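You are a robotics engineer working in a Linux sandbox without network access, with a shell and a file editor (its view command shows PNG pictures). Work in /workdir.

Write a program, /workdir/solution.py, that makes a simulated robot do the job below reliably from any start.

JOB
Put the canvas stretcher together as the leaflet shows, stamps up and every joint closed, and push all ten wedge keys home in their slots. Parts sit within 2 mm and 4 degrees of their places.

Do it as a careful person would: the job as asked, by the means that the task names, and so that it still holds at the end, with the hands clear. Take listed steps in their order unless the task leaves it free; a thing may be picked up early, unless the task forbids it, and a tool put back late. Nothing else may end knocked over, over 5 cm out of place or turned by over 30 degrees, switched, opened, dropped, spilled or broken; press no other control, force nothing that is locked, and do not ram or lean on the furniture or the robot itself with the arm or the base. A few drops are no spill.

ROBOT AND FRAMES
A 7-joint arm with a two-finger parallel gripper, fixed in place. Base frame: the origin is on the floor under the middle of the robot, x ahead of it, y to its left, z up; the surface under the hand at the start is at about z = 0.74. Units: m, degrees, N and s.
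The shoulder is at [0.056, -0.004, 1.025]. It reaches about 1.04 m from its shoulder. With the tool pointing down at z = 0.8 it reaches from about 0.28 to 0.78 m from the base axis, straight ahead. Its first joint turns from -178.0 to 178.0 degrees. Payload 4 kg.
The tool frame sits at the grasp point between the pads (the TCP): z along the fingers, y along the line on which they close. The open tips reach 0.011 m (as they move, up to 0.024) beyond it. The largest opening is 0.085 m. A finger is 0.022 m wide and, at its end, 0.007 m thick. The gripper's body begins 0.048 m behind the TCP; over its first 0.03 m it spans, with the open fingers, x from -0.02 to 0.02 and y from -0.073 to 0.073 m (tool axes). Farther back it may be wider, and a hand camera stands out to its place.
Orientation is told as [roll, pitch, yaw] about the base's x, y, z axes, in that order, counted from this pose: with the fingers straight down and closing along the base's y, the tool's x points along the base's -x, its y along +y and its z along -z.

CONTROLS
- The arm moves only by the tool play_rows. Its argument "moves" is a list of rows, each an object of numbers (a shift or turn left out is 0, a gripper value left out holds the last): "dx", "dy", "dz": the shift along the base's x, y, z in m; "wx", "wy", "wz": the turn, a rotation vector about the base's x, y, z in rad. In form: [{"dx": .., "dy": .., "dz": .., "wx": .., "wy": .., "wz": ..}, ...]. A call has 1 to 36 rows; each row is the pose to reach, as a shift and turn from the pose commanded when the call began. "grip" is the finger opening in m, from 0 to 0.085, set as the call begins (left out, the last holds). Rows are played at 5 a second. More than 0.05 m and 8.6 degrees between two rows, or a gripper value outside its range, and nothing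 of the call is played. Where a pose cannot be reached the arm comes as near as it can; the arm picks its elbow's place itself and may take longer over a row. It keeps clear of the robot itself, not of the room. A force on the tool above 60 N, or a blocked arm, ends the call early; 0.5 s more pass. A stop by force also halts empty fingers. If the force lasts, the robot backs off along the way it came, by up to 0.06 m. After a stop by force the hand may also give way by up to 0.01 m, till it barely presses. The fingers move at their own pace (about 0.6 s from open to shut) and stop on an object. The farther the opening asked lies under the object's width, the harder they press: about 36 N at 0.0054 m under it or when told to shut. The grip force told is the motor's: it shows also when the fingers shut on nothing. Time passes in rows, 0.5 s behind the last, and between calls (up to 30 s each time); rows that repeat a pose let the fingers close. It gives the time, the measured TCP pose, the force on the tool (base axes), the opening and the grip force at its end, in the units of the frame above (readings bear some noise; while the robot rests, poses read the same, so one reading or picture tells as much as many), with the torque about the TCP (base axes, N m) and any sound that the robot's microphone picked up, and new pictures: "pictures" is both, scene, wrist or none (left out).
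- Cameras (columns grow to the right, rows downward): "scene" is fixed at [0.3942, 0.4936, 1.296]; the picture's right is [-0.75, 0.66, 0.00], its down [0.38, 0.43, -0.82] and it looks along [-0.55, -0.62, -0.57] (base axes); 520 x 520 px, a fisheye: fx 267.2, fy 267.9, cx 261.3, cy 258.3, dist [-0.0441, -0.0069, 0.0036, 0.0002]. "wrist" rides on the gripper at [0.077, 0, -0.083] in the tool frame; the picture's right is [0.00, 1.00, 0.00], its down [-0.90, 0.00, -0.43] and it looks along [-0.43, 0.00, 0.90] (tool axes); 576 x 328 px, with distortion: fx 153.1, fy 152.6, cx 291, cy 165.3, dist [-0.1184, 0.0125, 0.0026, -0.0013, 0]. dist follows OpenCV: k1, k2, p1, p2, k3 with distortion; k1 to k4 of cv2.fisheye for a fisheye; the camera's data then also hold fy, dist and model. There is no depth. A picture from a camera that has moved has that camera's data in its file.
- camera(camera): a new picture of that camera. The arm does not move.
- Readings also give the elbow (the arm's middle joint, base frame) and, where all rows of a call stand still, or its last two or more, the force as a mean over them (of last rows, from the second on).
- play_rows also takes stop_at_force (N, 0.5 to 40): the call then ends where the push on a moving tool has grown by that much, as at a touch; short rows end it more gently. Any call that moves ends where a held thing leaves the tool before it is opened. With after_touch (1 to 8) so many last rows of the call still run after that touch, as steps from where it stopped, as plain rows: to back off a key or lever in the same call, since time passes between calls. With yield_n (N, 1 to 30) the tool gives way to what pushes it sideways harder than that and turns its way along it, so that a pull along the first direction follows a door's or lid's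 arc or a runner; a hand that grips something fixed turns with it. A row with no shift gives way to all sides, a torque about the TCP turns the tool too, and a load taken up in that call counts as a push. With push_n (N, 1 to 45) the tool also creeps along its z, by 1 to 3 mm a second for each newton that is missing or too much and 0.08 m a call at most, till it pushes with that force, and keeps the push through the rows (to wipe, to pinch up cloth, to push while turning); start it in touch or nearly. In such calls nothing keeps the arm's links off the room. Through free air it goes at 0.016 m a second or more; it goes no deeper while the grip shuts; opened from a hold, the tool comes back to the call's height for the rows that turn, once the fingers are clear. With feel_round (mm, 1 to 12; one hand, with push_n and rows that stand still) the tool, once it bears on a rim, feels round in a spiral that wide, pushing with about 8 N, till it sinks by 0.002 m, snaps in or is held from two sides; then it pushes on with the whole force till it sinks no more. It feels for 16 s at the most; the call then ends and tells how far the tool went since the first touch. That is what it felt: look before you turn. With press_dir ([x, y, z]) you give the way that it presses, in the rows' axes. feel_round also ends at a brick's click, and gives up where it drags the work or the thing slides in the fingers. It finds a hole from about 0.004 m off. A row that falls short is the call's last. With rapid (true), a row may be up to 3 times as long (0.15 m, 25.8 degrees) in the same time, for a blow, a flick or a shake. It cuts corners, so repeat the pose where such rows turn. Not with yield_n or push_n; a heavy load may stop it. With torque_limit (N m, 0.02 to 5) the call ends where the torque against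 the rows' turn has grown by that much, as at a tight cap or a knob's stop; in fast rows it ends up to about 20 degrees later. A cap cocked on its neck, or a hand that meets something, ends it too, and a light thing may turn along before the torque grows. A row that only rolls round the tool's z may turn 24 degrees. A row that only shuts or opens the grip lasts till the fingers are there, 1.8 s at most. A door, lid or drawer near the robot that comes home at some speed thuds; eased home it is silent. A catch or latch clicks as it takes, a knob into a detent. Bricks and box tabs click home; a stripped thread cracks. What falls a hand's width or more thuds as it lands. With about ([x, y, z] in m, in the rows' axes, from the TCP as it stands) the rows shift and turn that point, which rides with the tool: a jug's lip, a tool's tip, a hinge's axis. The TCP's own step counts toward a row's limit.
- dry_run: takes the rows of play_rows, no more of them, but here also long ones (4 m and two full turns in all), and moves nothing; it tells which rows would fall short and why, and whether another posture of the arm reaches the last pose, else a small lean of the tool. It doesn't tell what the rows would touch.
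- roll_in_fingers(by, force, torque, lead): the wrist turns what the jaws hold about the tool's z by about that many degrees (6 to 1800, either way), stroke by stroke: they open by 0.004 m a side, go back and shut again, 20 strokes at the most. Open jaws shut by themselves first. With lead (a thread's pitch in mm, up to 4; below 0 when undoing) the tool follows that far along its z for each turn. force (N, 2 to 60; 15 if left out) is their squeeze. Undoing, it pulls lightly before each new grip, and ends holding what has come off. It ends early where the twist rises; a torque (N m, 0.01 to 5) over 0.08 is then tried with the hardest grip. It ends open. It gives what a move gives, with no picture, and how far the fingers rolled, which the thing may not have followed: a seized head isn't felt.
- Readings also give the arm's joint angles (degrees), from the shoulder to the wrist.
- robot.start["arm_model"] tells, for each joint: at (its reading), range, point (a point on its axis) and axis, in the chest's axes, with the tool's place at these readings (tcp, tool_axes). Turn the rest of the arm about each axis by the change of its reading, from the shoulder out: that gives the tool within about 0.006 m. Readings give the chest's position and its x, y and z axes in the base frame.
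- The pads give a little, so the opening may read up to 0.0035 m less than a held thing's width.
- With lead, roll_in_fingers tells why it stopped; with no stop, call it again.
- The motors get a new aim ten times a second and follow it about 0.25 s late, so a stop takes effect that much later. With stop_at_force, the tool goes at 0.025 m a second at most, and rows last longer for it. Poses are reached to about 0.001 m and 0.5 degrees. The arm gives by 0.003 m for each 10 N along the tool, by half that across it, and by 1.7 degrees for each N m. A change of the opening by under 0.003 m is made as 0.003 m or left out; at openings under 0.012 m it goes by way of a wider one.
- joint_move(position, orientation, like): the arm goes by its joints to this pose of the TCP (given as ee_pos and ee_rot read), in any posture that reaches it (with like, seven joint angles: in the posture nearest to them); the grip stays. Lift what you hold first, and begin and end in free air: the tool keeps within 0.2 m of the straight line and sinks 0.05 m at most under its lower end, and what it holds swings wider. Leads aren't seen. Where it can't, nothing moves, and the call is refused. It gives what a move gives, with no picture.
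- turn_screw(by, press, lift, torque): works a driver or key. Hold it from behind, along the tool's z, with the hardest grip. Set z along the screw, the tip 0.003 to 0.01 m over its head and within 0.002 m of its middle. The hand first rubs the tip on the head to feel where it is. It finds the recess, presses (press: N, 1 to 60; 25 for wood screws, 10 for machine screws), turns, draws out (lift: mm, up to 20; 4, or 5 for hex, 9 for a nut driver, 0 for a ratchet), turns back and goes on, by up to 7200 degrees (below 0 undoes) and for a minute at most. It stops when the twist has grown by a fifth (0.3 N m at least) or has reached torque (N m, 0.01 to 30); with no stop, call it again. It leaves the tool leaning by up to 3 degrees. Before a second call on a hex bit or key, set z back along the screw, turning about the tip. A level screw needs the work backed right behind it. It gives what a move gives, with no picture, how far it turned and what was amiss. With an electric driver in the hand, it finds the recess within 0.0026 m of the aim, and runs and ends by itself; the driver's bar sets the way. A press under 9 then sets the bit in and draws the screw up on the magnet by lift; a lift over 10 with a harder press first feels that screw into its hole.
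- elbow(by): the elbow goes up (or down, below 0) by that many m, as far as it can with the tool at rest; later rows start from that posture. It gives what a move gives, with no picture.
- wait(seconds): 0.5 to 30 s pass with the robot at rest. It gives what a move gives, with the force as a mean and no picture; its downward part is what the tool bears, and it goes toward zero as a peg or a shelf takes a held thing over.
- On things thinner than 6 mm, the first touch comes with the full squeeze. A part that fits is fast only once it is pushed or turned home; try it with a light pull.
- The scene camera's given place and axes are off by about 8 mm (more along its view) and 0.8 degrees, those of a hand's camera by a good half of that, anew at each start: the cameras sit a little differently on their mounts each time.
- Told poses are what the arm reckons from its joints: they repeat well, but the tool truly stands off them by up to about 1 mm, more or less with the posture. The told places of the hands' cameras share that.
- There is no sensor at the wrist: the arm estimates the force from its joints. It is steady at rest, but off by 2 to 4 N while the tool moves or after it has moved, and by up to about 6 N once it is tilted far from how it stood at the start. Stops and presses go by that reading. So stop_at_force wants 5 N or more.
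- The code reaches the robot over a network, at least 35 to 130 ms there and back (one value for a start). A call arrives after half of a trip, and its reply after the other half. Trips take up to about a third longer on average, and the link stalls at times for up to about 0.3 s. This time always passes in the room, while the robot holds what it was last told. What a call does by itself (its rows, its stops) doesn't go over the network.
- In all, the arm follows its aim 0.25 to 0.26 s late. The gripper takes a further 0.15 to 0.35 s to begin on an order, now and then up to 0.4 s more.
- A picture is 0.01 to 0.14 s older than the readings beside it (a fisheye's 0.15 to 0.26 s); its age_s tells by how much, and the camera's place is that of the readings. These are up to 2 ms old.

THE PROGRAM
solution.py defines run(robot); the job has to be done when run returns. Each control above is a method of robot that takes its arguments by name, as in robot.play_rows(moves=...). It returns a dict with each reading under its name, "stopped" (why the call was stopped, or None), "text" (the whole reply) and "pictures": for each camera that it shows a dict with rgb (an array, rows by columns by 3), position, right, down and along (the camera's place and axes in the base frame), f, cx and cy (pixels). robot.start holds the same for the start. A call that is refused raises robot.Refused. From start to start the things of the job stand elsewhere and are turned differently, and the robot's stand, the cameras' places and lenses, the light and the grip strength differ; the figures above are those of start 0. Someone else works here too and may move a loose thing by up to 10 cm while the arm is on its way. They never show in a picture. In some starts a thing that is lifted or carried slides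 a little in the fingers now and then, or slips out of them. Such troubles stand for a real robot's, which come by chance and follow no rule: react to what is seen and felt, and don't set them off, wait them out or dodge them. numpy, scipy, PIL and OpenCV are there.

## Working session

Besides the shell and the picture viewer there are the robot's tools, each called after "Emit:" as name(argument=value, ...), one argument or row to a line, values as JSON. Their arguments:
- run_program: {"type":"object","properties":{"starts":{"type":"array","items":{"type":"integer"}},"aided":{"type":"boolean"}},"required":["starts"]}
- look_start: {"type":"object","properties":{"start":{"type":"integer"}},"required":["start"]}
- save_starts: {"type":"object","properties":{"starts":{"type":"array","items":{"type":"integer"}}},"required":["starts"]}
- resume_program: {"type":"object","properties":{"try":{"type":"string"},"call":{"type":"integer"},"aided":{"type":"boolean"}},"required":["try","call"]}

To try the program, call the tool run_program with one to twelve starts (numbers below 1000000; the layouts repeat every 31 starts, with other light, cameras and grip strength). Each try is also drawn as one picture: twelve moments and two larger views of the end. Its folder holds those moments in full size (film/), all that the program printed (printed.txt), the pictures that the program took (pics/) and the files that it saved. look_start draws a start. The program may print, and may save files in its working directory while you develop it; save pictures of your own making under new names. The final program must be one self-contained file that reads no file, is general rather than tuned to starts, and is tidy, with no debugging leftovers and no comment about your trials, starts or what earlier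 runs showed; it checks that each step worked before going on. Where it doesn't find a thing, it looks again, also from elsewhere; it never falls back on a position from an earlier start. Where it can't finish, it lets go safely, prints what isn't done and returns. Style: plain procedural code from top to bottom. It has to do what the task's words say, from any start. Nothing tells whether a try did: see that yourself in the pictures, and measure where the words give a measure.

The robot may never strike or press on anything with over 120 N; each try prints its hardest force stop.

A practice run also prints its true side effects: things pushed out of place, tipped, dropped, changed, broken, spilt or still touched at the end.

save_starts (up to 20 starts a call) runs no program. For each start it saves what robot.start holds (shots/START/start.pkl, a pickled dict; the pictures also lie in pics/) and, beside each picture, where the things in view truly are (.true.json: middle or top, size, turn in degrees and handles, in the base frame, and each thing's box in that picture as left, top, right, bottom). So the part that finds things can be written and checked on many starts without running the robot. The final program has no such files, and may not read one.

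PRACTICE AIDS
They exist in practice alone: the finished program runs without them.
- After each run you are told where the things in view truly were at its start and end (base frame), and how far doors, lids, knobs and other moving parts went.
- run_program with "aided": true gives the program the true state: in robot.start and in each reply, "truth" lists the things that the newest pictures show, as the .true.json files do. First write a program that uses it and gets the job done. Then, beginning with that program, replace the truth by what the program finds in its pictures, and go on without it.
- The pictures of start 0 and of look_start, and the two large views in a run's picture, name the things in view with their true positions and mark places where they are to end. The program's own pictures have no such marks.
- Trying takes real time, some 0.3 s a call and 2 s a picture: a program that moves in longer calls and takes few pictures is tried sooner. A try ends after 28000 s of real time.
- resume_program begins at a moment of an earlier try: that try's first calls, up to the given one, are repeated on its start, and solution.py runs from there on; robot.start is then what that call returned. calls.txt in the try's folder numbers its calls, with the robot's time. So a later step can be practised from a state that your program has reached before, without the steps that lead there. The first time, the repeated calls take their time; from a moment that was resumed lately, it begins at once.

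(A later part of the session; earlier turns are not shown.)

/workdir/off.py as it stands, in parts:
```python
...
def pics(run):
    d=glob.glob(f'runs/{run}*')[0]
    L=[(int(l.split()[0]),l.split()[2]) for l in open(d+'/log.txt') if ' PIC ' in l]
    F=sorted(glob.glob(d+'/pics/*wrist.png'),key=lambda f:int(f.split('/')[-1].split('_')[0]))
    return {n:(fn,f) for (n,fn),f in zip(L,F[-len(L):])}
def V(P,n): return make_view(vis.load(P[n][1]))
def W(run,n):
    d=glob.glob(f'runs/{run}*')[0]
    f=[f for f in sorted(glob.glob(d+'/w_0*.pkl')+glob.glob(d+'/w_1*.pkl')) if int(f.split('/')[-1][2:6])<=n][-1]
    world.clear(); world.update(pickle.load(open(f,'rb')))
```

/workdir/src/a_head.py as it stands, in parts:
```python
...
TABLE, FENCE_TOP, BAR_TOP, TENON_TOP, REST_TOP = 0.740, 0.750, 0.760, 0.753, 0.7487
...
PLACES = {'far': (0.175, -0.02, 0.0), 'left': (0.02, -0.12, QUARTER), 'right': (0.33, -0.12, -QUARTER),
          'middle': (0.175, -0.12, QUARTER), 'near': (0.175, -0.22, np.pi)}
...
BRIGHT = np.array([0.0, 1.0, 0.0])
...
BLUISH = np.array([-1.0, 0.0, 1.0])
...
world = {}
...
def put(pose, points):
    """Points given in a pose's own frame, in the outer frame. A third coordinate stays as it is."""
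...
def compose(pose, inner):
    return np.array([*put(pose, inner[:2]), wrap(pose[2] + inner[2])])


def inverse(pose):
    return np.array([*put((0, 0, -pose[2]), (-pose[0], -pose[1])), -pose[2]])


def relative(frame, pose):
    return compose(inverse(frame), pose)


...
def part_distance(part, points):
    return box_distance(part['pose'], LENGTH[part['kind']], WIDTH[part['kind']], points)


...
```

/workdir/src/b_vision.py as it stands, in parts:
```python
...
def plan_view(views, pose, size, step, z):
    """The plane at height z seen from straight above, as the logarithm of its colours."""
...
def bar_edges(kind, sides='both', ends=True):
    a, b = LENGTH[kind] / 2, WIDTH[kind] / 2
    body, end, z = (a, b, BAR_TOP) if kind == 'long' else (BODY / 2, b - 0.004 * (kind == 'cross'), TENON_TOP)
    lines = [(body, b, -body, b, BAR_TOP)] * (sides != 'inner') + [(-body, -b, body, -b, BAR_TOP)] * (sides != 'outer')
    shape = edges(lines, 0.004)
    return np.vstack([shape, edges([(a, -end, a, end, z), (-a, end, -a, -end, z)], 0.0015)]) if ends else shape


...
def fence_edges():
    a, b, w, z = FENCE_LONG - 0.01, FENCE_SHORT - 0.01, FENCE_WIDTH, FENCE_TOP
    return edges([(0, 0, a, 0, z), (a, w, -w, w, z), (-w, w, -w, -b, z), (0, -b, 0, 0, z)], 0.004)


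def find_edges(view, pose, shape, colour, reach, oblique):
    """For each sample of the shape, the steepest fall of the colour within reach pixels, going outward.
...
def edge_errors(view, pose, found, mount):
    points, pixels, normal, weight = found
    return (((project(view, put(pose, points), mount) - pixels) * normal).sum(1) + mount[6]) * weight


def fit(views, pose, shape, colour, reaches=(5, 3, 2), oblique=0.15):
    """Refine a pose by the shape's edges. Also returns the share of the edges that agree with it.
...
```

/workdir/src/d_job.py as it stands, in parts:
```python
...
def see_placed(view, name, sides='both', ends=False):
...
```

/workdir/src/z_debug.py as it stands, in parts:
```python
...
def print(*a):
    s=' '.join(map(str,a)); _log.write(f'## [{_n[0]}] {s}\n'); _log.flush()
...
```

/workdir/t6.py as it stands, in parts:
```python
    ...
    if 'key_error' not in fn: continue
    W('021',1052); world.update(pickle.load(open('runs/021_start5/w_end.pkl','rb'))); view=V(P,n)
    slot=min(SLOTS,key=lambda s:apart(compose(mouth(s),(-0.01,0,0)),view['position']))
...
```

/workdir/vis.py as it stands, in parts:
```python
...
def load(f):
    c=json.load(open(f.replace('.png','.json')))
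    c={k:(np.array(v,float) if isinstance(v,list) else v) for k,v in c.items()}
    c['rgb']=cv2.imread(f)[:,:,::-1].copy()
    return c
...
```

```bash
cd /workdir && cat src/e_keys.py
```

```text
# ---------------------------------------------------------------- picking keys up

def mouth(slot):
    """The middle of a slot's mouth, facing into the slot."""
    return compose(world['placed'][slot[0]]['pose'], (slot[1], -0.02, QUARTER))


def home_pose(slot):
    return compose(mouth(slot), (KEY_DEPTH - LENGTH['key'] / 2, 0, 0))


def in_a_slot(pose):
    return any(apart(home_pose(slot), pose) < 0.012 for slot in world['filled'])


def fixtures():
    """What a loose key may lie on or against, as (pose, length, width, height of the top)."""
    return ([(bar['pose'], LENGTH[bar['kind']], WIDTH[bar['kind']], BAR_TOP) for bar in world['placed'].values()]
            + [(*arm, FENCE_TOP) for arm in fence_arms()] + [(rest, *REST, REST_TOP) for rest in world['rests']]
            + [(home_pose(slot), LENGTH['key'], WIDTH['key'], TABLE + slot[2] + KEY_THICK) for slot in world['filled']])


def floor_under(pose):
    return max([TABLE] + [top for *box, top in fixtures() if box_distance(*box, pose[:2]) < 0])


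def room_for(key, points):
    """Distance of points from all that stands higher than what the key lies on."""
    others = [(k['pose'], LENGTH['key'], WIDTH['key'], floor_under(k['pose']) + KEY_THICK) for k in world['keys'] if k is not key]
    return np.min([box_distance(*box, points) for *box, top in fixtures() + others if top > key['floor'] + 0.001]
                  + [np.ones(len(points))], 0)


def key_outline(pose):
    return put(pose, key_edges(0)[::4, :2])


def see_key(robot, key):
    """Look at a loose key from above and note its pose. Follows it if it has been moved."""
    for height, size, step in ((0.14, 0.13, 0.001), (0.28, 0.32, 0.0015), (0.14, 0.13, 0.001)):
        pose = key['pose']
        view = look_at(robot, pose, height, [pose[2], pose[2] + QUARTER, pose[2] - QUARTER])
        found = [k for k in find_keys([view], pose, (size, size), step, floor_under(pose) + KEY_THICK)
                 if k['score'] > 0.42 and not in_a_slot(k['pose']) and (apart(k['pose'], pose) < 0.015 or all(
                     other is key or apart(other['pose'], k['pose']) > 0.015 for other in world['keys']))]
        if found:
            seen = min(found, key=lambda k: apart(k['pose'], pose))
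            floor = floor_under(seen['pose'])
            key['pose'], share = fit([view], seen['pose'], key_edges(floor + KEY_THICK),
                                     REDDISH if floor == BAR_TOP else ORANGE, (4, 3, 2), oblique=0.5)
            key['floor'] = floor_under(key['pose'])
            print('  key at', np.round([*key['pose'], key['floor']], 4), f'shape {seen["score"]:.2f} edges {share:.2f}')
            if height < 0.2 and apart(key['pose'], pose) < 0.025:
                return True
        elif height > 0.2:
            break
    return False


def key_hold(pose, floor, turn=0.0, lean=0.0):
    """TCP, tool axes and opening that hold a key: by its wide end, or by both ends if turn is a quarter."""
    by_ends = abs(np.sin(turn)) > 0.5
    width = LENGTH['key'] if by_ends else WIDTH['key']
    axes = orient(pose[2] + turn, (lean, 0))
    pad = np.array([(x, 0, finger_reach(width) - z) for x in np.linspace(-0.011, 0.011, 12)
                    for z in np.linspace(0, 0.02, 21)]) @ axes.T
    z = (max(TABLE + 0.001, floor - 0.005) if by_ends and floor == REST_TOP else floor + 0.0007) - pad[:, 2].min()
    contact = pad[np.abs(pad[:, 2] + z - floor - KEY_THICK / 2) < KEY_THICK / 2].mean(0)
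    return np.array([*put(pose, (0 if by_ends else -KEY_GRIP, 0)) - contact[:2], z]), axes, width


def choose_key_hold(key):
    """The turn and lean of the hand that takes a loose key best. None if it leans on something or is hemmed in."""
    if room_for(key, key_outline(key['pose'])).min() < -0.001 or len(key['tried']) > 2:
        return None
    options = []
    for turn in (0.0, QUARTER, -QUARTER, np.pi):
        for lean in np.arange(0, 0.8, 0.08):
            point, axes, width = key_hold(key['pose'], key['floor'], turn, lean)
            fingers = np.array([(x, side * (width / 2 + y), finger_reach(width))
                                for x in (-0.013, 0, 0.013) for y in (0.003, 0.018) for side in (-1, 1)]) @ axes.T + point
            worst = max(strain(point, axes), strain(point + UP * 0.03, axes))
            if room_for(key, fingers).min() > 0.001 and (lean or turn or worst < 0.7):
                cost = worst + 10 * max(0, worst - 0.9) + 2 * lean + key['tried'].count(turn)
                options.append((cost + bool(lean or turn) * (1.5 + 0.3 * (abs(np.sin(turn)) < 0.5)), turn, lean))
    return min(options)[1:] if options else None


def grasp_key(robot, key, turn, lean):
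    """Go down on a key and shut the fingers. Tells whether they hold it."""
    point, axes, width = key_hold(key['pose'], key['floor'], turn, lean)
    down = axes[:, 2] / -axes[2, 2]
    if not travel(robot, point - down * (0.805 - point[2]), axes, grip=width + 0.01):
        recover(robot)
        return False
    move(robot, point - down * max(0.009, BAR_TOP + 0.003 - key['floor']), axes)
    to_the_floor = key['floor'] != REST_TOP or not (turn or lean)
    if feel(robot, point + down * 0.012 * to_the_floor - tcp(), 5):
        shift(robot, UP * 0.0015)
    grip(robot, 0)
    if abs(now['opening'] - width) < 0.003:
        shift(robot, UP * max(0.012, CARRY - tcp()[2]), step=0.015)
        return True
    print('  the key is not between the fingers')
    let_go(robot, width + 0.01)
    return False


def drag_key(robot, key):
    """Put a fingertip on a key that cannot be gripped where it lies, and draw it into the open."""
    outline = key_outline(key['pose'])
    key['floor'] = TABLE

    def openness(way):
        return (sum(min(0.025, room_for(key, outline + share * way[:2]).min()) for share in (0.25, 0.5, 0.75, 1))
                - np.linalg.norm(way) / 10 - max(0, radius(key['pose'] + way) - 0.7) / 2 + on_table(outline + way[:2]).mean())
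    way = max((length * unit(angle) for length in (0.03, 0.045) for angle in np.radians(np.arange(0, 360, 15))), key=openness)
    options = []
    for x, y in [(x, y) for x in (-0.018, -0.009, 0, 0.009, 0.018) for y in (-0.007, 0, 0.007)]:
        spot = put(key['pose'], (x, y, TABLE + KEY_THICK))
        for heading in key['pose'][2] + QUARTER * np.arange(4):
            fingers = put((*spot[:2], heading), [(a, b) for a in (-0.011, 0, 0.011) for b in (-0.011, 0.011)])
            crowded = 300 * max(0, 0.002 - room_for(key, fingers).min()) + 20 * np.hypot(x, 2 * y)
            for lean in (0, 0.15, 0.3, 0.45, 0.6):
                axes = orient(heading, (lean, 0))
                place = spot - axes @ (-0.011 * (lean > 0), 0, finger_reach(0))
                options.append((crowded + 2 * lean + 2 * strain(place, axes) + wound(place, heading), place, axes))
    _, place, axes = min(options, key=lambda option: option[0])
    print('  drawing the key into the open')
    if not travel(robot, place + UP * 0.04, axes, grip=0.0):
        return recover(robot)
    feel(robot, -UP * 0.052, 5)
    shift(robot, way, step=0.005, push_n=7, press_dir=[0, 0, -1])
    rise(robot)
    key.update(pose=key['pose'] + way, tried=[])


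def key_lost(robot, key):
    """Tells whether the key has slipped out. It is then to be looked for under the hand."""
    if holding(WIDTH['key']):
        return False
    print('  the key has slipped out')
    key.update(pose=np.array([*tcp()[:2], key['pose'][2]]), tried=[])
    rise(robot)
    return True


def lay_key(robot, key, slot, turn=0.0, lean=0.0):
    """Lay the held key down in one of the frame's windows, where it is easy to take."""
    key['floor'], options = TABLE, []
    for x, y in [(x, y) for x in (0.1, 0.25) for y in (-0.12, -0.1, -0.14)]:
        for angle in np.radians(np.arange(0, 360, 30)):
            pose = on_bench((x, y, angle))
            point, axes, width = key_hold(pose, TABLE, turn, lean)
            cost = (3 * strain(point, axes) + wound(point, pose[2] + turn) + wound(point, pose[2])
                    + 0.05 * abs(wrap(pose[2] - key['pose'][2])) + 2 * apart(pose, mouth(slot))
                    + 200 * max(0, 0.022 - room_for(key, key_outline(pose)).min())
                    + sum(apart(pose, other['pose']) < 0.09 for other in world['keys'] if other is not key))
            options.append((cost, pose, point, axes))
    _, pose, point, axes = min(options, key=lambda option: option[0])
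    rise(robot, CARRY)
    if carry_key(robot, key, point, axes):
        if feel(robot, point - UP * 0.008 - tcp(), 5):
            shift(robot, UP * 0.0008)
        key.update(pose=pose, tried=[])
        let_go(robot, width + 0.01)


def carry_key(robot, key, point, axes):
    """Carry the held key low over the bars to above a point. Tells whether it is still held."""
    for _ in range(3):
        if key_lost(robot, key):
            return False
        if travel(robot, point + UP * max(0.033, CARRY - point[2]), axes, speed=0.035):
            break
    return not key_lost(robot, key)


# ---------------------------------------------------------------- pushing keys home

def see_slot(view, slot):
    """Measure the bar of a slot in a close picture. The arrow and the nearer end tell where it lies along itself."""
    bar = world['placed'][slot[0]]
    if not see_placed(view, slot[0]):
        return False
    score, offset = find_arrow(view, bar['pose'])
    marks = [(ARROW, offset)] * (score > 0.35)
    if bar['kind'] == 'long':
        shape = bar_edges('long')
        pose, share = fit([view], bar['pose'], shape[shape[:, 3] * np.sign(slot[1]) > 0.9], BRIGHT, (8, 3, 2))
        marks += [(np.sign(slot[1]) * LENGTH['long'] / 2, relative(bar['pose'], pose)[0])] * (share > 0.5)
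    if marks:
        places, offsets = np.array(marks).T
        weights = 1 / (np.abs(places - put(inverse(bar['pose']), view['position'])[0]) + 0.005)
        bar['pose'] = compose(bar['pose'], (np.average(offsets, weights=weights), 0, 0))
    return True


def key_error(robot, slot):
    """Look how the key in a slot stands off its home, as (deeper, to the left, turn). None if there is no key."""
    view = look_at(robot, compose(mouth(slot), (-0.01, 0, 0)), 0.135, [mouth(slot)[2]])
    if not see_slot(view, slot):
        see_frame(robot)
        view = look_at(robot, compose(mouth(slot), (-0.01, 0, 0)), 0.135, [mouth(slot)[2]])
        see_slot(view, slot)
    home, best = home_pose(slot), (0.3, None)
    for out in (0.0, 0.004, 0.008, 0.012):
        guess = compose(home, (-out, 0, 0))
        shape = key_edges(TABLE + slot[2] + KEY_THICK - 0.0007, tip=out)
        for other in world['filled']:
            if other != slot:
                shape = shape[box_distance(home_pose(other), LENGTH['key'], WIDTH['key'], put(guess, shape[:, :2])) > 0.002]
        pose, share = fit([view], guess, shape, ORANGE, (5, 3, 2), oblique=0.5)
        share = min(share, fit([view], pose, shape[shape[:, 3] < -0.9], ORANGE, (2,), oblique=0.5)[1])
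        if share > best[0] + 0.1 and relative(home, pose)[0] > -0.016:
            best = (share, relative(home, pose))
    return best[1]


def touch_down(robot, key, slot, lean):
    """Set the held key on the table in front of a slot, tip foremost, which levels it and tells its height.

    Returns the key's pose as the camera then sees it, or None if it sits badly in the fingers."""
    line = mouth(slot)
    spot = compose(line if slot[2] == LOWER else mouth((slot[0], 0.0)), (-0.018 - LENGTH['key'] / 2, 0, 0))
    point, axes = key_hold(spot, TABLE)[0], orient(line[2], (lean, 0))
    if not carry_key(robot, key, point, axes):
        return None
    feel(robot, point - UP * 0.008 - tcp(), 5)
    if key_lost(robot, key) or abs(tcp()[2] - point[2]) > 0.0035:
        return None
    view = picture(robot)
    if not see_slot(view, slot):
        return None
    guess = compose((*tcp()[:2], heading_and_lean(tool())[0]), (KEY_GRIP, 0, 0))
    pose, share = fit([view], guess, key_edges(TABLE + KEY_THICK, rear=-0.004), ORANGE, (7, 4, 2), oblique=0.5)
    x, y, angle = relative(guess, pose)
    print(f'  in the hand: {1000 * x:.1f} and {1000 * y:.1f} mm, {np.degrees(angle):.1f} degrees off, edges {share:.2f}')
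    return pose if share > 0.5 and abs(x) < 0.004 and abs(angle) < 0.08 else None


def in_slot(local, slot):
    """A point that rides with the tool, as (depth in the slot, left of its line, height)."""
    return put(inverse(mouth(slot)), held_point(local))


def run_up(robot, tip, slot, height):
    """Bring the held key's tip to the slot's mouth in small steps, keeping to its line and height."""
    line = mouth(slot)
    shift(robot, put(line, (-0.014, 0, height)) - held_point(tip), step=0.015)
    for _ in range(14):
        x, y, z = in_slot(tip, slot)
        if x > -0.002:
            return
        shift(robot, unit(line[2]) * min(0.002, -0.001 - x) - 0.5 * (unit(line[2] + QUARTER) * y + UP * (z - height)))


def advance(robot, point, slot, depth):
    """Move along the slot's line until a point of the held key would be that deep. Returns how far the hand lags."""
    x, y, _ = in_slot(point, slot)
    ahead, left = unit(mouth(slot)[2]), unit(mouth(slot)[2] + QUARTER)
    return depth - x - shift(robot, ahead * (depth - x) - left * y * (abs(y) > 0.0003), step=0.0015) @ ahead


def has_swung(view, tip, rear):
    """Whether the held key has turned in the fingers since its two ends were measured."""
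    a, b = held_point(tip), held_point(rear)
    guess = np.array([*(a + b)[:2] / 2, np.arctan2(*(a - b)[1::-1])])
    pose, share = fit([view], guess, key_edges(a[2] + KEY_THICK, rear=-0.004, tip=0.012), ORANGE, (7, 4, 2), oblique=0.5)
    aside = put(relative(guess, pose), (0.004, 0))[1]
    print(f'  swing {1000 * aside:.1f} mm, edges {share:.2f}')
    return share < 0.4 or abs(aside) > 0.0013


def slide_in(robot, tip, rear, slot):
    """Slide the held key into the slot by stages, seeing that neither the bar nor the key gives way. Tells whether it went in."""
    if has_swung(picture(robot), tip, rear):
        return False
    for depth, point, least in ((0.004, tip, 0.0023), (0.013, (tip + rear) / 2, 0.009)):
        before = mouth(slot)
        lag = advance(robot, point, slot, depth - np.linalg.norm(point - tip))
        view = picture(robot)
        seen = see_slot(view, slot)
        x, y, z = in_slot(tip, slot)
        print(f'  {1000 * (z - TABLE):.1f} mm high the key is {1000 * x:.1f} mm in, {1000 * y:.1f} aside')
        if not seen or x < least or not holding(WIDTH['key']) or point is tip and has_swung(view, tip, rear):
            shift(robot, -unit(before[2]) * (lag + x + 0.006), step=0.005)
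            return False
    if slot[0] in FENCED or relative(before, mouth(slot))[0] < 0.0015:
        advance(robot, rear, slot, KEY_DEPTH - LENGTH['key'] + (0.004 if slot[0] in FENCED else 0.001))
    return True


def insert_key(robot, key, slot):
    """Carry the held key to its slot and slide it in, trying at several heights. Tells whether it is in."""
    for attempt, up in enumerate((0, -0.0007, 0.0006)):
        pose = touch_down(robot, key, slot, -0.012 * (attempt + 1))
        if pose is None:
            break
        tip, rear = [tool().T @ (put(pose, (end * LENGTH['key'] / 2, 0, TABLE)) - tcp()) for end in (1, -1)]
        world['rear'] = rear
        turn = wrap(mouth(slot)[2] - pose[2])
        shift(robot, UP * slot[2], Rotation.from_rotvec(UP * turn).as_matrix() @ tool() if abs(turn) > 0.009 else None)
        run_up(robot, tip, slot, TABLE + slot[2] + up)
        if slide_in(robot, tip, rear, slot):
            let_go(robot, KEY_RELEASE)
            key['pose'] = compose(mouth(slot), (-0.025, 0, 0))
            return True
        if key_lost(robot, key):
            return False
        rise(robot, CARRY)
    if holding(WIDTH['key']):
        lay_key(robot, key, slot)
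    return False


def regrip(robot, slot, error):
    """Take a key in its slot by the wide end again and bring that end onto the slot's line. Push if the fence is behind."""
    end = put(compose(home_pose(slot), error), (-LENGTH['key'] / 2, 0))
    point, axes, width = key_hold(compose((*end, mouth(slot)[2]), (LENGTH['key'] / 2, 0, 0)), TABLE + slot[2])
    rear = np.array([KEY_GRIP - LENGTH['key'] / 2, world['rear'][1], finger_reach(width)])
    point -= axes[:, 1] * rear[1]
    if not travel(robot, point + UP * (0.805 - point[2]), axes, grip=KEY_RELEASE):
        return recover(robot)
    settle(robot, point + UP * 0.008, axes)
    if not feel(robot, point - tcp(), 6):
        grip(robot, 0)
        if holding(width):
            advance(robot, rear, slot, in_slot(rear, slot)[0])
            if slot[0] in FENCED:
                advance(robot, rear, slot, KEY_DEPTH - LENGTH['key'] + 0.004)
    let_go(robot, KEY_RELEASE)


def pinch(robot, slot, out):
    """Squeeze a key home between its end and the back of the bar. The hand rises as the closing fingers reach down."""
    span = WIDTH['long'] + LENGTH['key'] - KEY_DEPTH
    middle = compose(mouth(slot), (WIDTH['long'] - (span + out) / 2, 0, 0))
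    tips, wide = TABLE + (0.0015 if slot[2] == LOWER else 0.0098), min(0.085, span + out + 0.008)
    stages = [opening for opening in (span + 0.008, span + 0.004) if opening < span + out - 0.001] + [span]
    point = np.array([*middle[:2], tips + finger_reach(stages[0])])
    heading = min((middle[2] + QUARTER, middle[2] - QUARTER), key=lambda h: strain(point, orient(h)) + wound(point, h))
    axes = orient(heading)
    if not travel(robot, point + UP * (0.805 - point[2]), axes, grip=wide):
        return recover(robot)
    settle(robot, np.array([*middle[:2], BAR_TOP + 0.003 + finger_reach(wide)]), axes, 0.001)
    if not feel(robot, point - tcp(), 6):
        for opening in stages:
            rows = np.tile(UP * (tips + finger_reach(opening) - tcp()[2]), (4, 1))
            play(robot, rows, grip=opening - 0.0035 * (opening == span))
        print(f'  pinched to {1000 * now["opening"]:.1f} mm')
    let_go(robot, span + 0.008)


def seat_key(robot, slot):
    """See that a key is home and square, and put it right if it is not. Tells 'home', 'righted', 'amiss' or 'gone'."""
    name, x, level = slot
    covered = any(other[2] > level and apart(mouth(other), mouth(slot)) < 0.05 for other in world['filled'])
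    for attempt in range(6):
        error = key_error(robot, slot)
        if error is None:
            print('  there is no key in the slot')
            return 'gone'
        out, turn = -error[0], abs(error[2])
        print(f'  key {1000 * out:.1f} mm short of home, {1000 * error[1]:.1f} mm aside, {np.degrees(error[2]):.1f} degrees')
        home, square = out < 0.001 + 0.0001 * attempt, turn < (0.055 if covered else 0.044 + 0.002 * attempt)
        if home and square:
            return 'righted' if attempt else 'home'
        if attempt == 5 or covered and home:
            return 'amiss'
        if covered and name in FENCED:
            end = compose(mouth((name, x - 0.009 * np.sign(x))), (KEY_DEPTH - LENGTH['key'] - out, 0, 0))
            push(robot, end, end[2], TABLE + 0.002, 0.006, out + 0.006, 7)
        elif covered:
            pinch(robot, (name, x - 0.013 * np.sign(x), level), out)
        elif name in FENCED or home or not square and attempt % 2 == 0:
            regrip(robot, slot, error)
        else:
            pinch(robot, slot, out)


def next_key(robot, slot):
    """The key to take next: the nearest that lies astray, else the one easiest to reach."""
    def rank(key):
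        on_rest = any(apart(key['pose'], rest) < 0.01 for rest in world['rests'])
        return (sum(apart(key['pose'], place) < 0.015 for place in world['vain']), on_rest,
                radius(key['pose']) if on_rest else apart(key['pose'], mouth(slot)))
    for _ in range(3):
        if world['keys']:
            return min(world['keys'], key=rank)
        take_stock(survey(robot))
    raise RuntimeError('a key was not found')


def set_key(robot, slot):
    for _ in range(16):
        if frame_error() > 0.005:
            tighten(robot)
        key = next_key(robot, slot)
        if not see_key(robot, key):
            world['vain'].append(key['pose'])
            take_stock(survey(robot))
            continue
        hold = choose_key_hold(key)
        if hold is None:
            drag_key(robot, key)
        elif not grasp_key(robot, key, *hold):
            key['tried'].append(hold[0])
        elif any(hold):
            lay_key(robot, key, slot, *hold)
        elif insert_key(robot, key, slot) and seat_key(robot, slot) != 'gone':
            world['keys'] = [k for k in world['keys'] if k is not key]
            world['filled'].append(slot)
            return
    raise RuntimeError(f'a key would not go into the {slot[0]} bar')


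def set_keys(robot, slots):
    """Put keys into these slots, then go over joints and keys until one round finds nothing to put right."""
    for _ in range(5):
        for slot in slots:
            if slot not in world['filled']:
                print(f'key {SLOTS.index(slot) + 1}')
                set_key(robot, slot)
        if not see_frame(robot) or frame_error() > 0.0009:
            tighten(robot)
        states = {slot: seat_key(robot, slot) for slot in slots}
        for slot in slots:
            if states[slot] == 'gone':
                world['filled'].remove(slot)
                world['keys'].append({'kind': 'key', 'pose': compose(mouth(slot), (-0.025, 0, 0)), 'tried': []})
        if all(state == 'home' for state in states.values()):
            return True
    return False
```

```bash
cd /workdir && cat t1.py off.py ed.py sm.py mk.sh res.py; ls runs | tr '\n' ' '; ls shots | tr '\n' ' '
```

```text
import sys,time,glob,json
exec(open('src/a_head.py').read()+open('src/b_vision.py').read())
import vis
def views_of(d,a=1,b=13): return [make_view(vis.load(f)) for f in sorted(glob.glob(d+'/pics/*wrist.png'))[a:b]]
NM={'long stretcher bar':'long','short stretcher bar':'short','crossbar':'cross','wedge key':'key'}
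if __name__=='__main__':
  for d in sorted(glob.glob('runs/01[23]_*')):
    V=views_of(d); T=[t for t in json.load(open(d+'/truth.json')) if t['name'] in NM]
    world['mount']=np.zeros(7); t0=time.time()
    world['bench']=find_fence(V); t1=time.time(); world['leaflet']=find_leaflet(V)
    print(d,world['bench'].round(3),'sh',put(inverse(world['bench']),SHOULDER[:2]).round(3),'leaf',np.round(world['leaflet'],3))
    c=on_bench((0.175,-0.02,0))
    B=find_bars(V,c,(1.45,0.75)); t2=time.time(); K=find_keys(V,c,(1.45,0.75),0.002); t3=time.time()
    def show(p):
        t=min(T,key=lambda t:np.hypot(*(p['pose'][:2]-t['centre'][:2])));e=np.hypot(*(p['pose'][:2]-t['centre'][:2]))
        da=np.degrees(p['pose'][2])-t['yaw']-(90 if p['kind']=='key' else 0); da=(da+180)%360-180 if p['kind']=='key' else (da+90)%180-90
        return f"{p['kind'][0]}{p['score']:.2f}"+(f"({e*1000:.0f},{da:.0f})" if e<0.015 and NM[t['name']]==p['kind'] else f"FALSE{relative(world['bench'],p['pose']).round(2)}")
    print('  ',' '.join(map(show,B+K)),'t %.1f %.1f %.1f'%(t1-t0,t2-t1,t3-t2))
import sys,glob,pickle,re
exec(''.join(open(f'src/{n}.py').read() for n in ('a_head','b_vision','c_motion','d_job','e_keys')))
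import vis
def pics(run):
    d=glob.glob(f'runs/{run}*')[0]
    L=[(int(l.split()[0]),l.split()[2]) for l in open(d+'/log.txt') if ' PIC ' in l]
    F=sorted(glob.glob(d+'/pics/*wrist.png'),key=lambda f:int(f.split('/')[-1].split('_')[0]))
    return {n:(fn,f) for (n,fn),f in zip(L,F[-len(L):])}
def V(P,n): return make_view(vis.load(P[n][1]))
def W(run,n):
    d=glob.glob(f'runs/{run}*')[0]
    f=[f for f in sorted(glob.glob(d+'/w_0*.pkl')+glob.glob(d+'/w_1*.pkl')) if int(f.split('/')[-1][2:6])<=n][-1]
    world.clear(); world.update(pickle.load(open(f,'rb')))
def sub(f,a,b,n=1):
    s=open(f).read(); assert a in s,(f,a); open(f,'w').write(s.replace(a,b,n))
def rep(f,name,nxt,new):
    s=open(f).read(); i=s.index('def '+name+'('); j=s.index('def '+nxt+'(',i) if nxt else len(s)
    open(f,'w').write(s[:i]+new.strip('\n')+('\n\n\n' if nxt else '\n')+s[j:])
h,v,m,d,e,r,z=[f'src/{n}.py' for n in ('a_head','b_vision','c_motion','d_job','e_keys','f_run','z_debug')]
import sys,glob,re
for d in sorted(glob.glob(f'runs/{sys.argv[1]}*')):
    print('=====',d)
    L=[l[3:].rstrip() for l in open(d+'/log.txt') if l.startswith('##') or l.startswith('  File') or 'Error' in l]
    out=[]
    for l in L:
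        if len(sys.argv)<3:
            m=re.search(r'swing (\S+) mm, edges (\S+)',l)
            if m and abs(float(m[1]))<1.0 and float(m[2])>0.6: continue
            m=re.search(r'high the key is (\S+) mm in',l)
            if m and (2.3<float(m[1])<6 or float(m[1])>11.5): continue
            m=re.search(r'key (\S+) mm short of home, \S+ mm aside, (\S+) deg',l)
            if m and float(m[1])<1.0 and abs(float(m[2]))<2.5: continue
            m=re.search(r'in the hand: (\S+) and \S+ mm, (\S+) degrees off, edges (\S+)',l)
            if m and abs(float(m[1]))<2.5 and abs(float(m[2]))<3 and float(m[3])>0.7: continue
            m=re.search(r'key at .*0.7487\] shape (\S+) edges (\S+)',l)
            if m and float(m[1])>0.7 and float(m[2])>0.7: continue
            m=re.search(r'bar at .* edges (\S+) stamp (\S+)',l)
            if m and float(m[1])>0.7 and abs(float(m[2]))>0.3: continue
            m=re.search(r'check \[ *\S+ +(\S+) .*\] (\S+) \d+',l)
            if m and abs(float(m[1]))<2 and float(m[2])>0.55: continue
            if re.search(r'\]   far \[',l) or re.search(r'pinched to 6[78]',l): continue
        l=re.sub(r' +',' ',l).replace(' mm short of home,','s').replace(' mm aside,','a').replace(' degrees','').replace('mm high the key is','h').replace('; the commanded pose is now the measured one','').replace(' mm short of its place','s').replace('the worst bar is ','').replace(' mm from its place','')
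        out.append(l[:150])
    print(' | '.join(out))
cd /workdir; cat src/a_head.py src/b_vision.py src/c_motion.py src/d_job.py src/e_keys.py src/f_run.py > solution.py
[ "$1" = final ] || cat src/z_debug.py >> solution.py
[ -n "$1" ] && [ "$1" != final ] && cat $1 >> solution.py
python -m pyflakes solution.py 2>/dev/null; python -m py_compile solution.py
import sys,base64,os
b=base64.b64encode(open(sys.argv[1],'rb').read()).decode()
body=open(sys.argv[2]).read() if os.path.exists(sys.argv[2]) else '    '+sys.argv[2]
open('/workdir/x_res.py','w').write(f"\nimport base64\ndef assemble(robot):\n    world.update(_pk.loads(base64.b64decode('{b}')))\n{body}\n")
os.system('bash /workdir/mk.sh x_res.py')
002_start1 003_start1 004_start1 005_start1 006_start1 007_start1 008_start1 009_start1 010_start1 011_start1 012_start5 013_start0 013_start10 013_start11 013_start14 013_start15 013_start2 013_start3 013_start4 013_start6 013_start8 014_start1 014_start5 015_start1 015_start5 016_start1 016_start5 017_start1 018_start1 019_start5 020_start5 021_start5 022_start0 022_start2 022_start3 022_start4 0 1 10 11 12 13 14 15 2 3 4 5 6 7 8 9 
```

```bash
cd /workdir && ls runs/022_start2 | head -30; python - <<'E'
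import json,glob
f=glob.glob('shots/2/**/*.true.json',recursive=True); print(f)
T=json.load(open(f[0]))
T=T if isinstance(T,list) else T.get('things',T)
for t in T:
    if t['name'][:5]!='wedge': print(t)
E
grep '^##' runs/022_start2/log.txt | head -40; grep PIC runs/022_start2/log.txt | head -24
```

```text
calls.txt
film
film.png
log.txt
pics
printed.txt
solution.py
w_0032_build_frame.pkl
w_end.pkl
['shots/2/pics/000_wrist.true.json', 'shots/2/pics/000_scene.true.json']
{'name': 'short stretcher bar', 'centre': [0.205, 0.71, 0.75], 'size': [0.24, 0.04, 0.02], 'yaw': 42.0, 'tilt': 0, 'foot_top_z': [0.74, 0.76], 'box': [484, -19, 531, 95]}
{'name': 'short stretcher bar', 'centre': [0.886, -0.126, 0.75], 'size': [0.24, 0.04, 0.02], 'yaw': 41.0, 'tilt': 0, 'foot_top_z': [0.74, 0.76], 'box': [225, 228, 254, 252]}
{'name': 'crossbar', 'centre': [0.265, 0.45, 0.75], 'size': [0.196, 0.03, 0.02], 'yaw': 69.0, 'tilt': 0, 'foot_top_z': [0.74, 0.76], 'box': [384, 37, 444, 84]}
{'name': 'long stretcher bar', 'centre': [0.519, 0.119, 0.75], 'size': [0.35, 0.04, 0.02], 'yaw': -16.0, 'tilt': 0, 'foot_top_z': [0.74, 0.76], 'box': [268, 85, 318, 200]}
{'name': 'long stretcher bar', 'centre': [0.558, 0.318, 0.75], 'size': [0.35, 0.04, 0.02], 'yaw': -45.0, 'tilt': 0, 'foot_top_z': [0.74, 0.76], 'box': [308, 114, 407, 200]}
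## [32] camera mount [ 0.0014 -0.0008  0.007  -0.0066  0.0072 -0.0037  0.298 ] 3236 0.14
## [32] bench [ 0.448   0.4642 -0.7848] leaflet [0.083 0.515 0.036] 10 keys
## [34]   long bar at [ 0.558   0.3185 -0.7841] edges 1.00 stamp -0.70
## [36]   check [-0.  -0.  -0.1] 1.0 66
## [51]   long bar at [ 0.5579  0.319  -0.7853] edges 1.00 stamp -0.72
## [51] first long bar: 5.4 and -5.1 mm from the corner, -0.03 degrees
## [53]   long bar at [ 0.5581  0.3192 -0.7838] edges 1.00 stamp -0.76
## [55]   check [-0.   1.  -0.1] 1.0 64
## [70]   long bar at [ 0.5592  0.3183 -0.7842] edges 1.00 stamp -0.72
## [70] first long bar: 6.8 and -4.7 mm from the corner, 0.04 degrees
## [72]   long bar at [ 0.559   0.318  -0.7846] edges 1.00 stamp -0.72
## [74]   check [ 0.   0.1 -0.1] 1.0 66
## [89]   long bar at [ 0.5576  0.3195 -0.7844] edges 1.00 stamp -0.73
## [89] first long bar: 4.8 and -5.0 mm from the corner, 0.03 degrees
## [91]   long bar at [ 0.5579  0.319  -0.7838] edges 1.00 stamp -0.70
## [93]   check [-0.   0.2 -0.1] 1.0 66
## [108]   long bar at [ 0.5579  0.3195 -0.7849] edges 1.00 stamp -0.72
## [108] first long bar: 5.0 and -4.7 mm from the corner, -0.00 degrees
## [108] not done: the first long bar is not in the corner; 0 of 5 bars are joined and 0 of 10 keys are in
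2 PIC picture<high_view<search_fence<get_to_know_the_bench<assemble
4 PIC picture<high_view<search_fence<get_to_know_the_bench<assemble
6 PIC picture<high_view<survey<get_to_know_the_bench<assemble
8 PIC picture<high_view<survey<get_to_know_the_bench<assemble
10 PIC picture<high_view<survey<get_to_know_the_bench<assemble
12 PIC picture<high_view<survey<get_to_know_the_bench<assemble
14 PIC picture<high_view<survey<get_to_know_the_bench<assemble
16 PIC picture<high_view<survey<get_to_know_the_bench<assemble
18 PIC picture<high_view<survey<get_to_know_the_bench<assemble
20 PIC picture<high_view<survey<get_to_know_the_bench<assemble
22 PIC picture<look_at<calibrate<get_to_know_the_bench<assemble
24 PIC picture<look_at<calibrate<get_to_know_the_bench<assemble
26 PIC picture<look_at<calibrate<get_to_know_the_bench<assemble
28 PIC picture<look_at<calibrate<get_to_know_the_bench<assemble
30 PIC picture<look_at<calibrate<get_to_know_the_bench<assemble
32 PIC picture<look_at<calibrate<get_to_know_the_bench<assemble
34 PIC picture<look_at<see_bar<track_bar<bring
36 PIC picture<still_there<grasp_bar<take_for_sliding<lay_first_bar
51 PIC picture<look_at<see_bar<track_bar<lay_first_bar
53 PIC picture<look_at<see_bar<track_bar<bring
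55 PIC picture<still_there<grasp_bar<take_for_sliding<lay_first_bar
70 PIC picture<look_at<see_bar<track_bar<lay_first_bar
72 PIC picture<look_at<see_bar<track_bar<bring
74 PIC picture<still_there<grasp_bar<take_for_sliding<lay_first_bar
```

```bash
cd /workdir && cat > tf.py <<'E'
exec(open('off.py').read())
run=sys.argv[1]
P=pics(run); W(run,40)
ns=[n for n in P if 'survey' in P[n][0]][:8]
views=[V(P,n) for n in ns]
b=world['bench']
ims=[]
for v in views+[None]:
    pl=plan_view([v] if v else views,compose(b,(0.14,-0.08,0)),(0.42,0.30),0.001,FENCE_TOP)
    im=np.clip((np.exp(pl['log'])-6),0,255).astype(np.uint8)[::-1].copy()
    for s in fence_edges():
        u,w=(s[0]-0.14)/0.001+209.5,149.5-(s[1]+0.08)/0.001
        cv2.circle(im,(int(u),int(w)),0,(255,0,0),-1)
    ims.append(im)
cv2.imwrite('v/w.png',np.vstack([np.hstack(ims[i:i+3]) for i in (0,3,6)])[...,::-1])
E
python tf.py 022_start2
```

```text
(no output)
```

View /workdir/v/w.png

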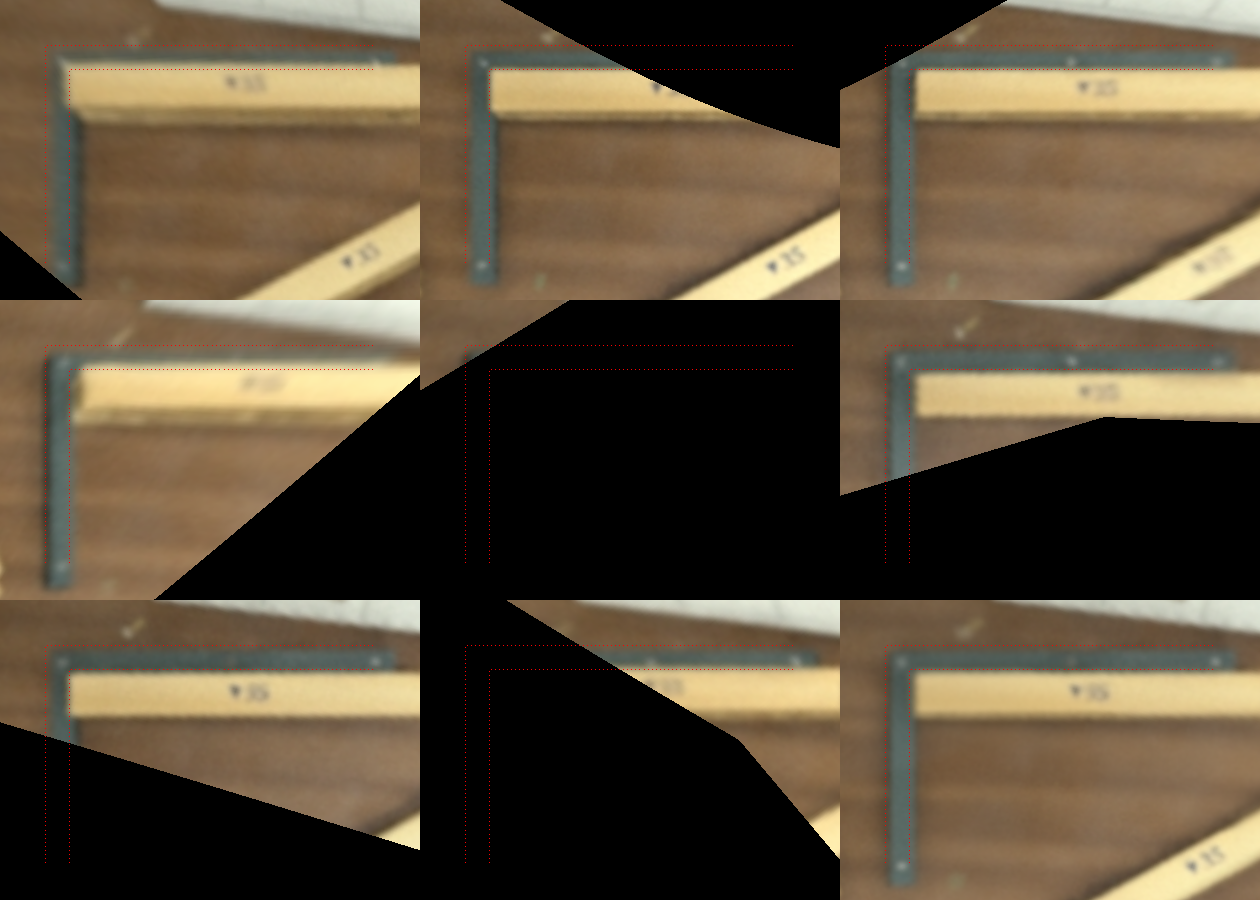

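```bash
cd /workdir && cat > tf.py <<'E'
exec(open('off.py').read())
run=sys.argv[1]
P=pics(run); W(run,40)
ns=[n for n in P if 'survey' in P[n][0]][:8]
views=[V(P,n) for n in ns]
close=[V(P,n) for n in P if 'calibrate' in P[n][0]]
b=world['bench']; print(b, world['mount'])
for v in views+close:
    p,s=fit([v],b,fence_edges(),BLUISH,(6,4,3,2),oblique=1); print((relative(b,p)*(1000,1000,57.3)).round(1),round(s,2))
p,s=fit(views,b,fence_edges(),BLUISH,(6,4,3,2),oblique=1); print('all',(relative(b,p)*(1000,1000,57.3)).round(1),round(s,2))
E
python tf.py 022_start2
```

```text
[ 0.44804183  0.46419901 -0.78482576] [ 0.00139536 -0.0008294   0.00695456 -0.00663221  0.00722914 -0.00368739
  0.2979781 ]
[-1.6  2.8 -0.2] 0.76
[ 6.7  5.1 -0.3] 0.45
[-0.9 -0.7 -0. ] 0.7
[-2.4  1.3  0.2] 0.78
[ 4.4 -5.1  2.5] 0.02
[ 1.6 -1.8 -0. ] 0.75
[ 2.5 -1.8  0. ] 0.7
[-0.   0.6  0. ] 0.37
[ 4.2 -2.6 -0.1] 0.73
[-0.  -1.2 -0.2] 0.54
[ 5.6 -3.8 -0.2] 0.58
[ 3.5 -3.1  0. ] 0.81
[ 0.2 -1.8  0.1] 0.2
[ 0.  -3.5 -0.1] 0.47
all [ 0. -0.  0.] 0.46
```

```bash
cd /workdir && cat > tf.py <<'E'
exec(open('off.py').read())
def fence_fit(view,bars,mode):
    bench=world['bench']
    for reaches in ((10,6),(4,2)):
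        shape=fence_edges(); points=put(bench,shape[:,:3])
        if mode: shape[((view['position']-points)[:,:2]*put((0,0,bench[2]),shape[:,3:])).sum(1)>0,2]=TABLE
        clear=np.min([part_distance(bar,points) for bar in bars],0)>0.013
        bench,share=fit([view],bench,shape[clear],BLUISH,reaches,oblique=1)
    return bench,share
for run in ['022_start0','022_start2','022_start3','022_start4','016_start1','016_start5']:
    P=pics(run); 
    d=glob.glob(f'runs/{run}*')[0]
    W(run,45); b0=world['bench'].copy(); bars0=world['bars']
    end=pickle.load(open(d+'/w_end.pkl','rb'))
    far=end['placed']['far']['pose'] if end['placed'] else np.array([0.5579,0.3195,-0.7849])
    tb=compose(far,inverse(PLACES['far']))
    print(run,'old',(relative(tb,b0)*(1000,1000,57.3)).round(1))
    ns=[n for n in P if 'lay_first_bar' in P[n][0] and 'see_bar' in P[n][0]][-1:]+[n for n in P if 'see_far' in P[n][0]][:1]+[n for n in P if 'see_frame' in P[n][0]][:2]
    for n in ns:
        bars=[{'kind':'long','pose':far}] if 'see_frame' not in P[n][0] else list(end['placed'].values())
        print('  ',n,P[n][0][16:30],*[(relative(tb,p)*(1000,1000,57.3)).round(1).tolist()+[round(s,2)] for p,s in (fence_fit(V(P,n),bars,m) for m in (0,1))])
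E
python tf.py
```

```text
022_start0 old [-4.4  2.9  0.1]
   70 see_bar<track_ [0.6, -0.0, 0.1, 0.93] [-2.8, 2.3, 0.0, 0.94]
   89 see_far_bar<jo [1.5, -0.4, 0.0, 0.87] [-2.8, 2.3, -0.0, 0.88]
   266 see_frame<tigh [4.4, -3.6, 0.0, 0.0] [4.4, -3.6, 0.0, 0.0]
   504 see_frame<set_ [4.7, -3.7, 0.0, 0.32] [4.7, -3.7, 0.0, 0.32]
022_start2 old [-5.   4.7  0. ]
   108 see_bar<track_ [1.1, -0.5, 0.1, 0.91] [-2.5, 1.9, 0.1, 0.92]
022_start3 old [-3.1  3.5  0. ]
   51 see_bar<track_ [1.2, 0.3, -0.0, 0.91] [-2.2, 2.6, -0.0, 0.92]
   69 see_far_bar<jo [1.5, 0.2, -0.0, 0.85] [-2.6, 2.9, -0.1, 0.86]
   254 see_frame<tigh [2.1, -0.8, 0.0, 0.24] [2.1, -0.8, 0.0, 0.24]
   457 see_frame<set_ [2.7, -1.4, 0.0, 0.82] [2.7, -1.4, 0.0, 0.82]
022_start4 old [-0.8 -0.4 -0. ]
   109 see_bar<track_ [1.1, 0.1, 0.0, 0.92] [-2.4, 2.5, -0.0, 0.92]
   123 see_far_bar<jo [0.2, 1.1, -0.0, 0.8] [-4.4, 3.8, -0.0, 0.43]
   329 see_frame<tigh [0.5, 0.2, -0.3, 0.51] [0.5, 0.2, -0.3, 0.51]
   602 see_frame<tigh [1.6, -0.6, -0.0, 0.54] [1.6, -0.6, -0.0, 0.54]
016_start1 old [-1.2  1.1 -0. ]
   70 see_bar<track_ [1.0, -0.6, 0.0, 0.91] [-2.6, 1.7, 0.0, 0.92]
   89 see_far_bar<jo [2.3, -0.6, -0.1, 0.81] [-2.0, 2.1, -0.1, 0.86]
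   250 see_frame<tigh [3.9, -2.9, -0.0, 0.54] [3.9, -2.9, -0.0, 0.54]
016_start5 old [-1.  -0.1  0. ]
   57 see_bar<track_ [0.3, -0.3, 0.1, 0.92] [-3.3, 2.2, 0.1, 0.94]
   75 see_far_bar<jo [1.7, -0.7, 0.1, 0.88] [-2.9, 2.1, 0.0, 0.89]
   252 see_frame<tigh [-0.5, -0.4, -0.1, 0.43] [-0.5, -0.4, -0.1, 0.43]
```

```bash
cd /workdir && for s in 0 3 4; do echo == $s; grep -E '^## .*(  far \[|frame:)' runs/022_start$s/log.txt | sed 's/  */ /g' | cut -c1-170; done; tail -30 runs/022_start4/printed.txt | cut -c1-200
```

```text
== 0
## [266] far [ 0. -0. 0.] right [-0. -0.1 -0. ] left [ 0. 0.4 -0.3] middle [ 0. 0.1 -0.1] near [ 0.4 0.1 -0.1]
## [266] frame: the worst bar is 1.0 mm from its place
## [504] far [ 0. -0. 0.] right [-0. 0.8 0.1] left [ 0. 0.5 -0.4] middle [ 0. 0.6 -0.1] near [0.2 0.3 0.2]
## [524] far [0. 0. 0.] right [-0. -0.4 -0. ] left [ 0. 0.4 -0.3] middle [ 0. 0.5 -0.2] near [ 0.6 -0.8 -0.3]
## [524] frame: the worst bar is 1.8 mm from its place
## [544] far [ 0. -0. 0.] right [-0. -0.3 -0. ] left [ 0. 0.5 -0.4] middle [ 0. 0.5 -0.2] near [ 0.6 -0.9 -0.3]
## [544] frame: the worst bar is 1.8 mm from its place
## [564] far [ 0. -0. 0.] right [ 0. -0.2 0. ] left [ 0. 0.5 -0.3] middle [ 0. 0.5 -0.1] near [ 0.5 -0.7 -0.4]
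## [564] frame: the worst bar is 1.9 mm from its place
## [584] far [0. 0. 0.] right [-0. -0.2 -0. ] left [ 0. 0.6 -0.4] middle [ 0. 0.5 -0.5] near [ 0.6 -1.2 0. ]
## [584] frame: the worst bar is 1.3 mm from its place
== 3
## [254] far [ 0. -0. 0.] right [-0. -0.3 -0. ] left [ 0. 0.1 -0.1] middle [-0. -0. -0.] near [ 0.3 -0.9 0.2]
## [254] frame: the worst bar is 1.3 mm from its place
## [457] far [0. 0. 0.] right [ 0. 0.8 -0.1] left [ 0. 0.5 -0.1] middle [ 0. -0.2 0.1] near [-0.6 -1. -0. ]
## [477] far [0. 0. 0.] right [-0. -0.3 -0.1] left [ 0. 0.1 -0.2] middle [ 0. 0. -0.1] near [ 0.5 -0.6 0.1]
## [477] frame: the worst bar is 1.0 mm from its place
## [665] far [0. 0. 0.] right [ 0. 1.4 -0. ] left [ 0. 0.3 -0.2] middle [ 0. 0.1 -0.4] near [ 0.4 -0.3 0. ]
## [685] far [-0. 0. 0.] right [ 0. -0.2 0.1] left [ 0. 0.2 -0.1] middle [ 0. 0.1 -0.4] near [ 0.3 -0.9 -0. ]
## [685] frame: the worst bar is 0.9 mm from its place
== 4
## [329] far [0. 0. 0.] left [ 0. 0.2 -0.3] right [ 0. -0.5 0. ] middle [ 0. 0.3 -0.1] near [ 0.5 -0.7 -0.1]
## [329] frame: the worst bar is 1.0 mm from its place
## [602] far [0. 0. 0.] left [ 0. 0.5 -0.2] right [-0. 0.4 0.3] middle [ 0. 0.3 -0.3] near [-0. 10.4 3.5]
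## [622] far [ 0. -0. 0.] left [ 0. 0.3 -0.2] right [-0. -0.4 -0.1] middle [ 0. 0.1 -0.2] near [ 0.5 -0.4 0. ]
## [622] frame: the worst bar is 0.8 mm from its place
## [656] far [-0. 0. 0.] left [ 0. 0.2 -0.2] right [-0. -0.4 -0.1] middle [ 0. 0.1 -0.2] near [ 0.5 -0.6 -0. ]
## [708] far [-0. 0. 0.] left [ 0. 0.3 -0.2] right [ 0. 0.2 -0. ] middle [ 0. 0.1 -0.2] near [ 0.4 -1.4 -0. ]
## [728] far [ 0. -0. 0.] left [ 0. 0.2 -0.2] right [-0. -0.4 -0.1] middle [ 0. 0. -0.2] near [ 0.4 -0.4 0. ]
## [728] frame: the worst bar is 0.5 mm from its place
## [903] far [ 0. -0. 0.] left [ 0. 0.4 -0.2] right [ 0. 1.9 -0.5] middle [ 0. 0. -0.2] near [ 0.3 -0.5 -0. ]
## [923] far [0. 0. 0.] left [ 0. 0.1 -0.2] right [-0. -0.5 -0.1] middle [ 0. 0.1 -0.1] near [ 0.4 -1.2 -0.2]
## [923] frame: the worst bar is 1.7 mm from its place
## [943] far [ 0. -0. 0.] left [ 0. 0.2 -0.2] right [-0. -0.6 -0.1] middle [ 0. 0.1 -0.1] near [ 0.6 -0.8 0.2]
## [943] frame: the worst bar is 1.3 mm from its place
## [975] done: the frame is closed and all ten keys are home
```

```bash
cd /workdir && cat > tf2.py <<'E'
exec(open('off.py').read())
run='022_start0'
P=pics(run); d=glob.glob(f'runs/{run}*')[0]
ims=[]
for n in (524,584):
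    W(run,n+1); v=V(P,n)
    im=cv2.resize(v['rgb'].astype(np.uint8),None,fx=3,fy=3,interpolation=cv2.INTER_CUBIC)
    for name in PLACES:
        see_placed(v,name,'both' if name=='middle' else 'outer',name in('far','near'))
        bar=world['placed'][name]
        f=find_edges(v,bar['pose'],bar_edges(bar['kind'],'both' if name=='middle' else 'outer',name in('far','near')),BRIGHT,2,0.15)
        for p,w in zip(f[1],f[3]): cv2.circle(im,tuple(int(x) for x in p*3+1),1,(255,0,0) if w==1 else (0,0,255),-1)
        if name=='near': print(edge_errors(v,bar['pose'],f,world['mount']).round(1))
    ims.append(im[:650,400:1350])
cv2.imwrite('v/w.png',np.vstack(ims)[...,::-1])
E
python tf2.py
```

```text
[-0.2 -0.2 -0.2 -0.2 -0.2 -0.1 -0.1 -0.1 -0.  -0.   0.   0.   0.1  0.1
  0.1  0.1  0.2  0.1  0.1  0.2  0.2  0.2  0.3  0.3  0.4  0.3  0.4  0.4
  0.3  0.5  0.2 -0.3 -0.4 -0.2 -0.2 -0.3 -0.1  0.   0.2  0.2  0.3  0.2
  0.2  0.4  0.1  0.2 -0.1 -0.4 -0.3 -0.3 -0.3 -0.4 -0.3 -0.3 -0.3 -0.2
 -0.2 -0.2 -0.2 -0.1 -0.1 -0.1 -0.2 -0.2 -0.2 -0.1 -0.1 -0.1 -0.  -0.1
 -0.1 -0.  -0.   0.   0.   0.   0.1  0.1  0.1  0.1  0.1  0.2  0.2  0.2
  0.2  0.2  0.3 -0.2 -0.3 -0.2  0.   0.1  0.1 -0.1 -0.2 -0.3 -0.3 -0.1
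 -0.   0.  -0.  -0.1 -0.2 -0.2 -0.1 -0.   0.  -0.  -0.1 -0.2 -0.3 -0.3
 -0.2  0.2 -0.1 -0.5 -0.4 -0.3 -0.2 -0.1 -0.  -0.  -0.2 -0.4 -0.4 -0.3
 -0.2 -0.  -0.  -0.3 -0.4 -0.4 -0.2 -0.1 -0.   0.1  0.1 -0.1 -0.3]
[-0.1 -0.1 -0.1 -0.1 -0.1 -0.1 -0.1 -0.1 -0.1 -0.1 -0.  -0.  -0.  -0.
 -0.  -0.  -0.  -0.   0.  -0.   0.   0.   0.   0.1  0.1  0.1 -0.   0.
  0.1  0.1  0.   0.  -0.1 -0.  -0.  -0.   0.   0.   0.1  0.1  0.   0.1
  0.1 -0.   0.1  0.   0.   0.   0.   0.1  0.   0.   0.   0.2  0.1  0.1
  0.   0.1  0.1  0.1  0.1  0.2  0.1  0.   0.1  0.1  0.1  0.1  0.1  0.1
  0.2  0.1  0.1 -0.1 -0.5 -0.4 -0.4 -0.3 -0.5 -0.4 -0.5 -0.4 -0.6 -0.5
 -0.4 -0.4 -0.4 -0.5 -0.1 -0.  -0.  -0.1 -0.2 -0.2 -0.1  0.  -0.  -0.1
 -0.2 -0.3 -0.3 -0.3 -0.1 -0.  -0.  -0.2 -0.3 -0.4 -0.5 -0.5 -0.4 -0.2
 -0.2 -0.3 -0.2 -0.1 -0.1 -0.1 -0.3 -0.5 -0.5 -0.3 -0.2 -0.1 -0.  -0.3
 -0.5 -0.5 -0.3 -0.2 -0.1 -0.  -0.  -0.3 -0.4 -0.3 -0.1 -0.   0.1]
```

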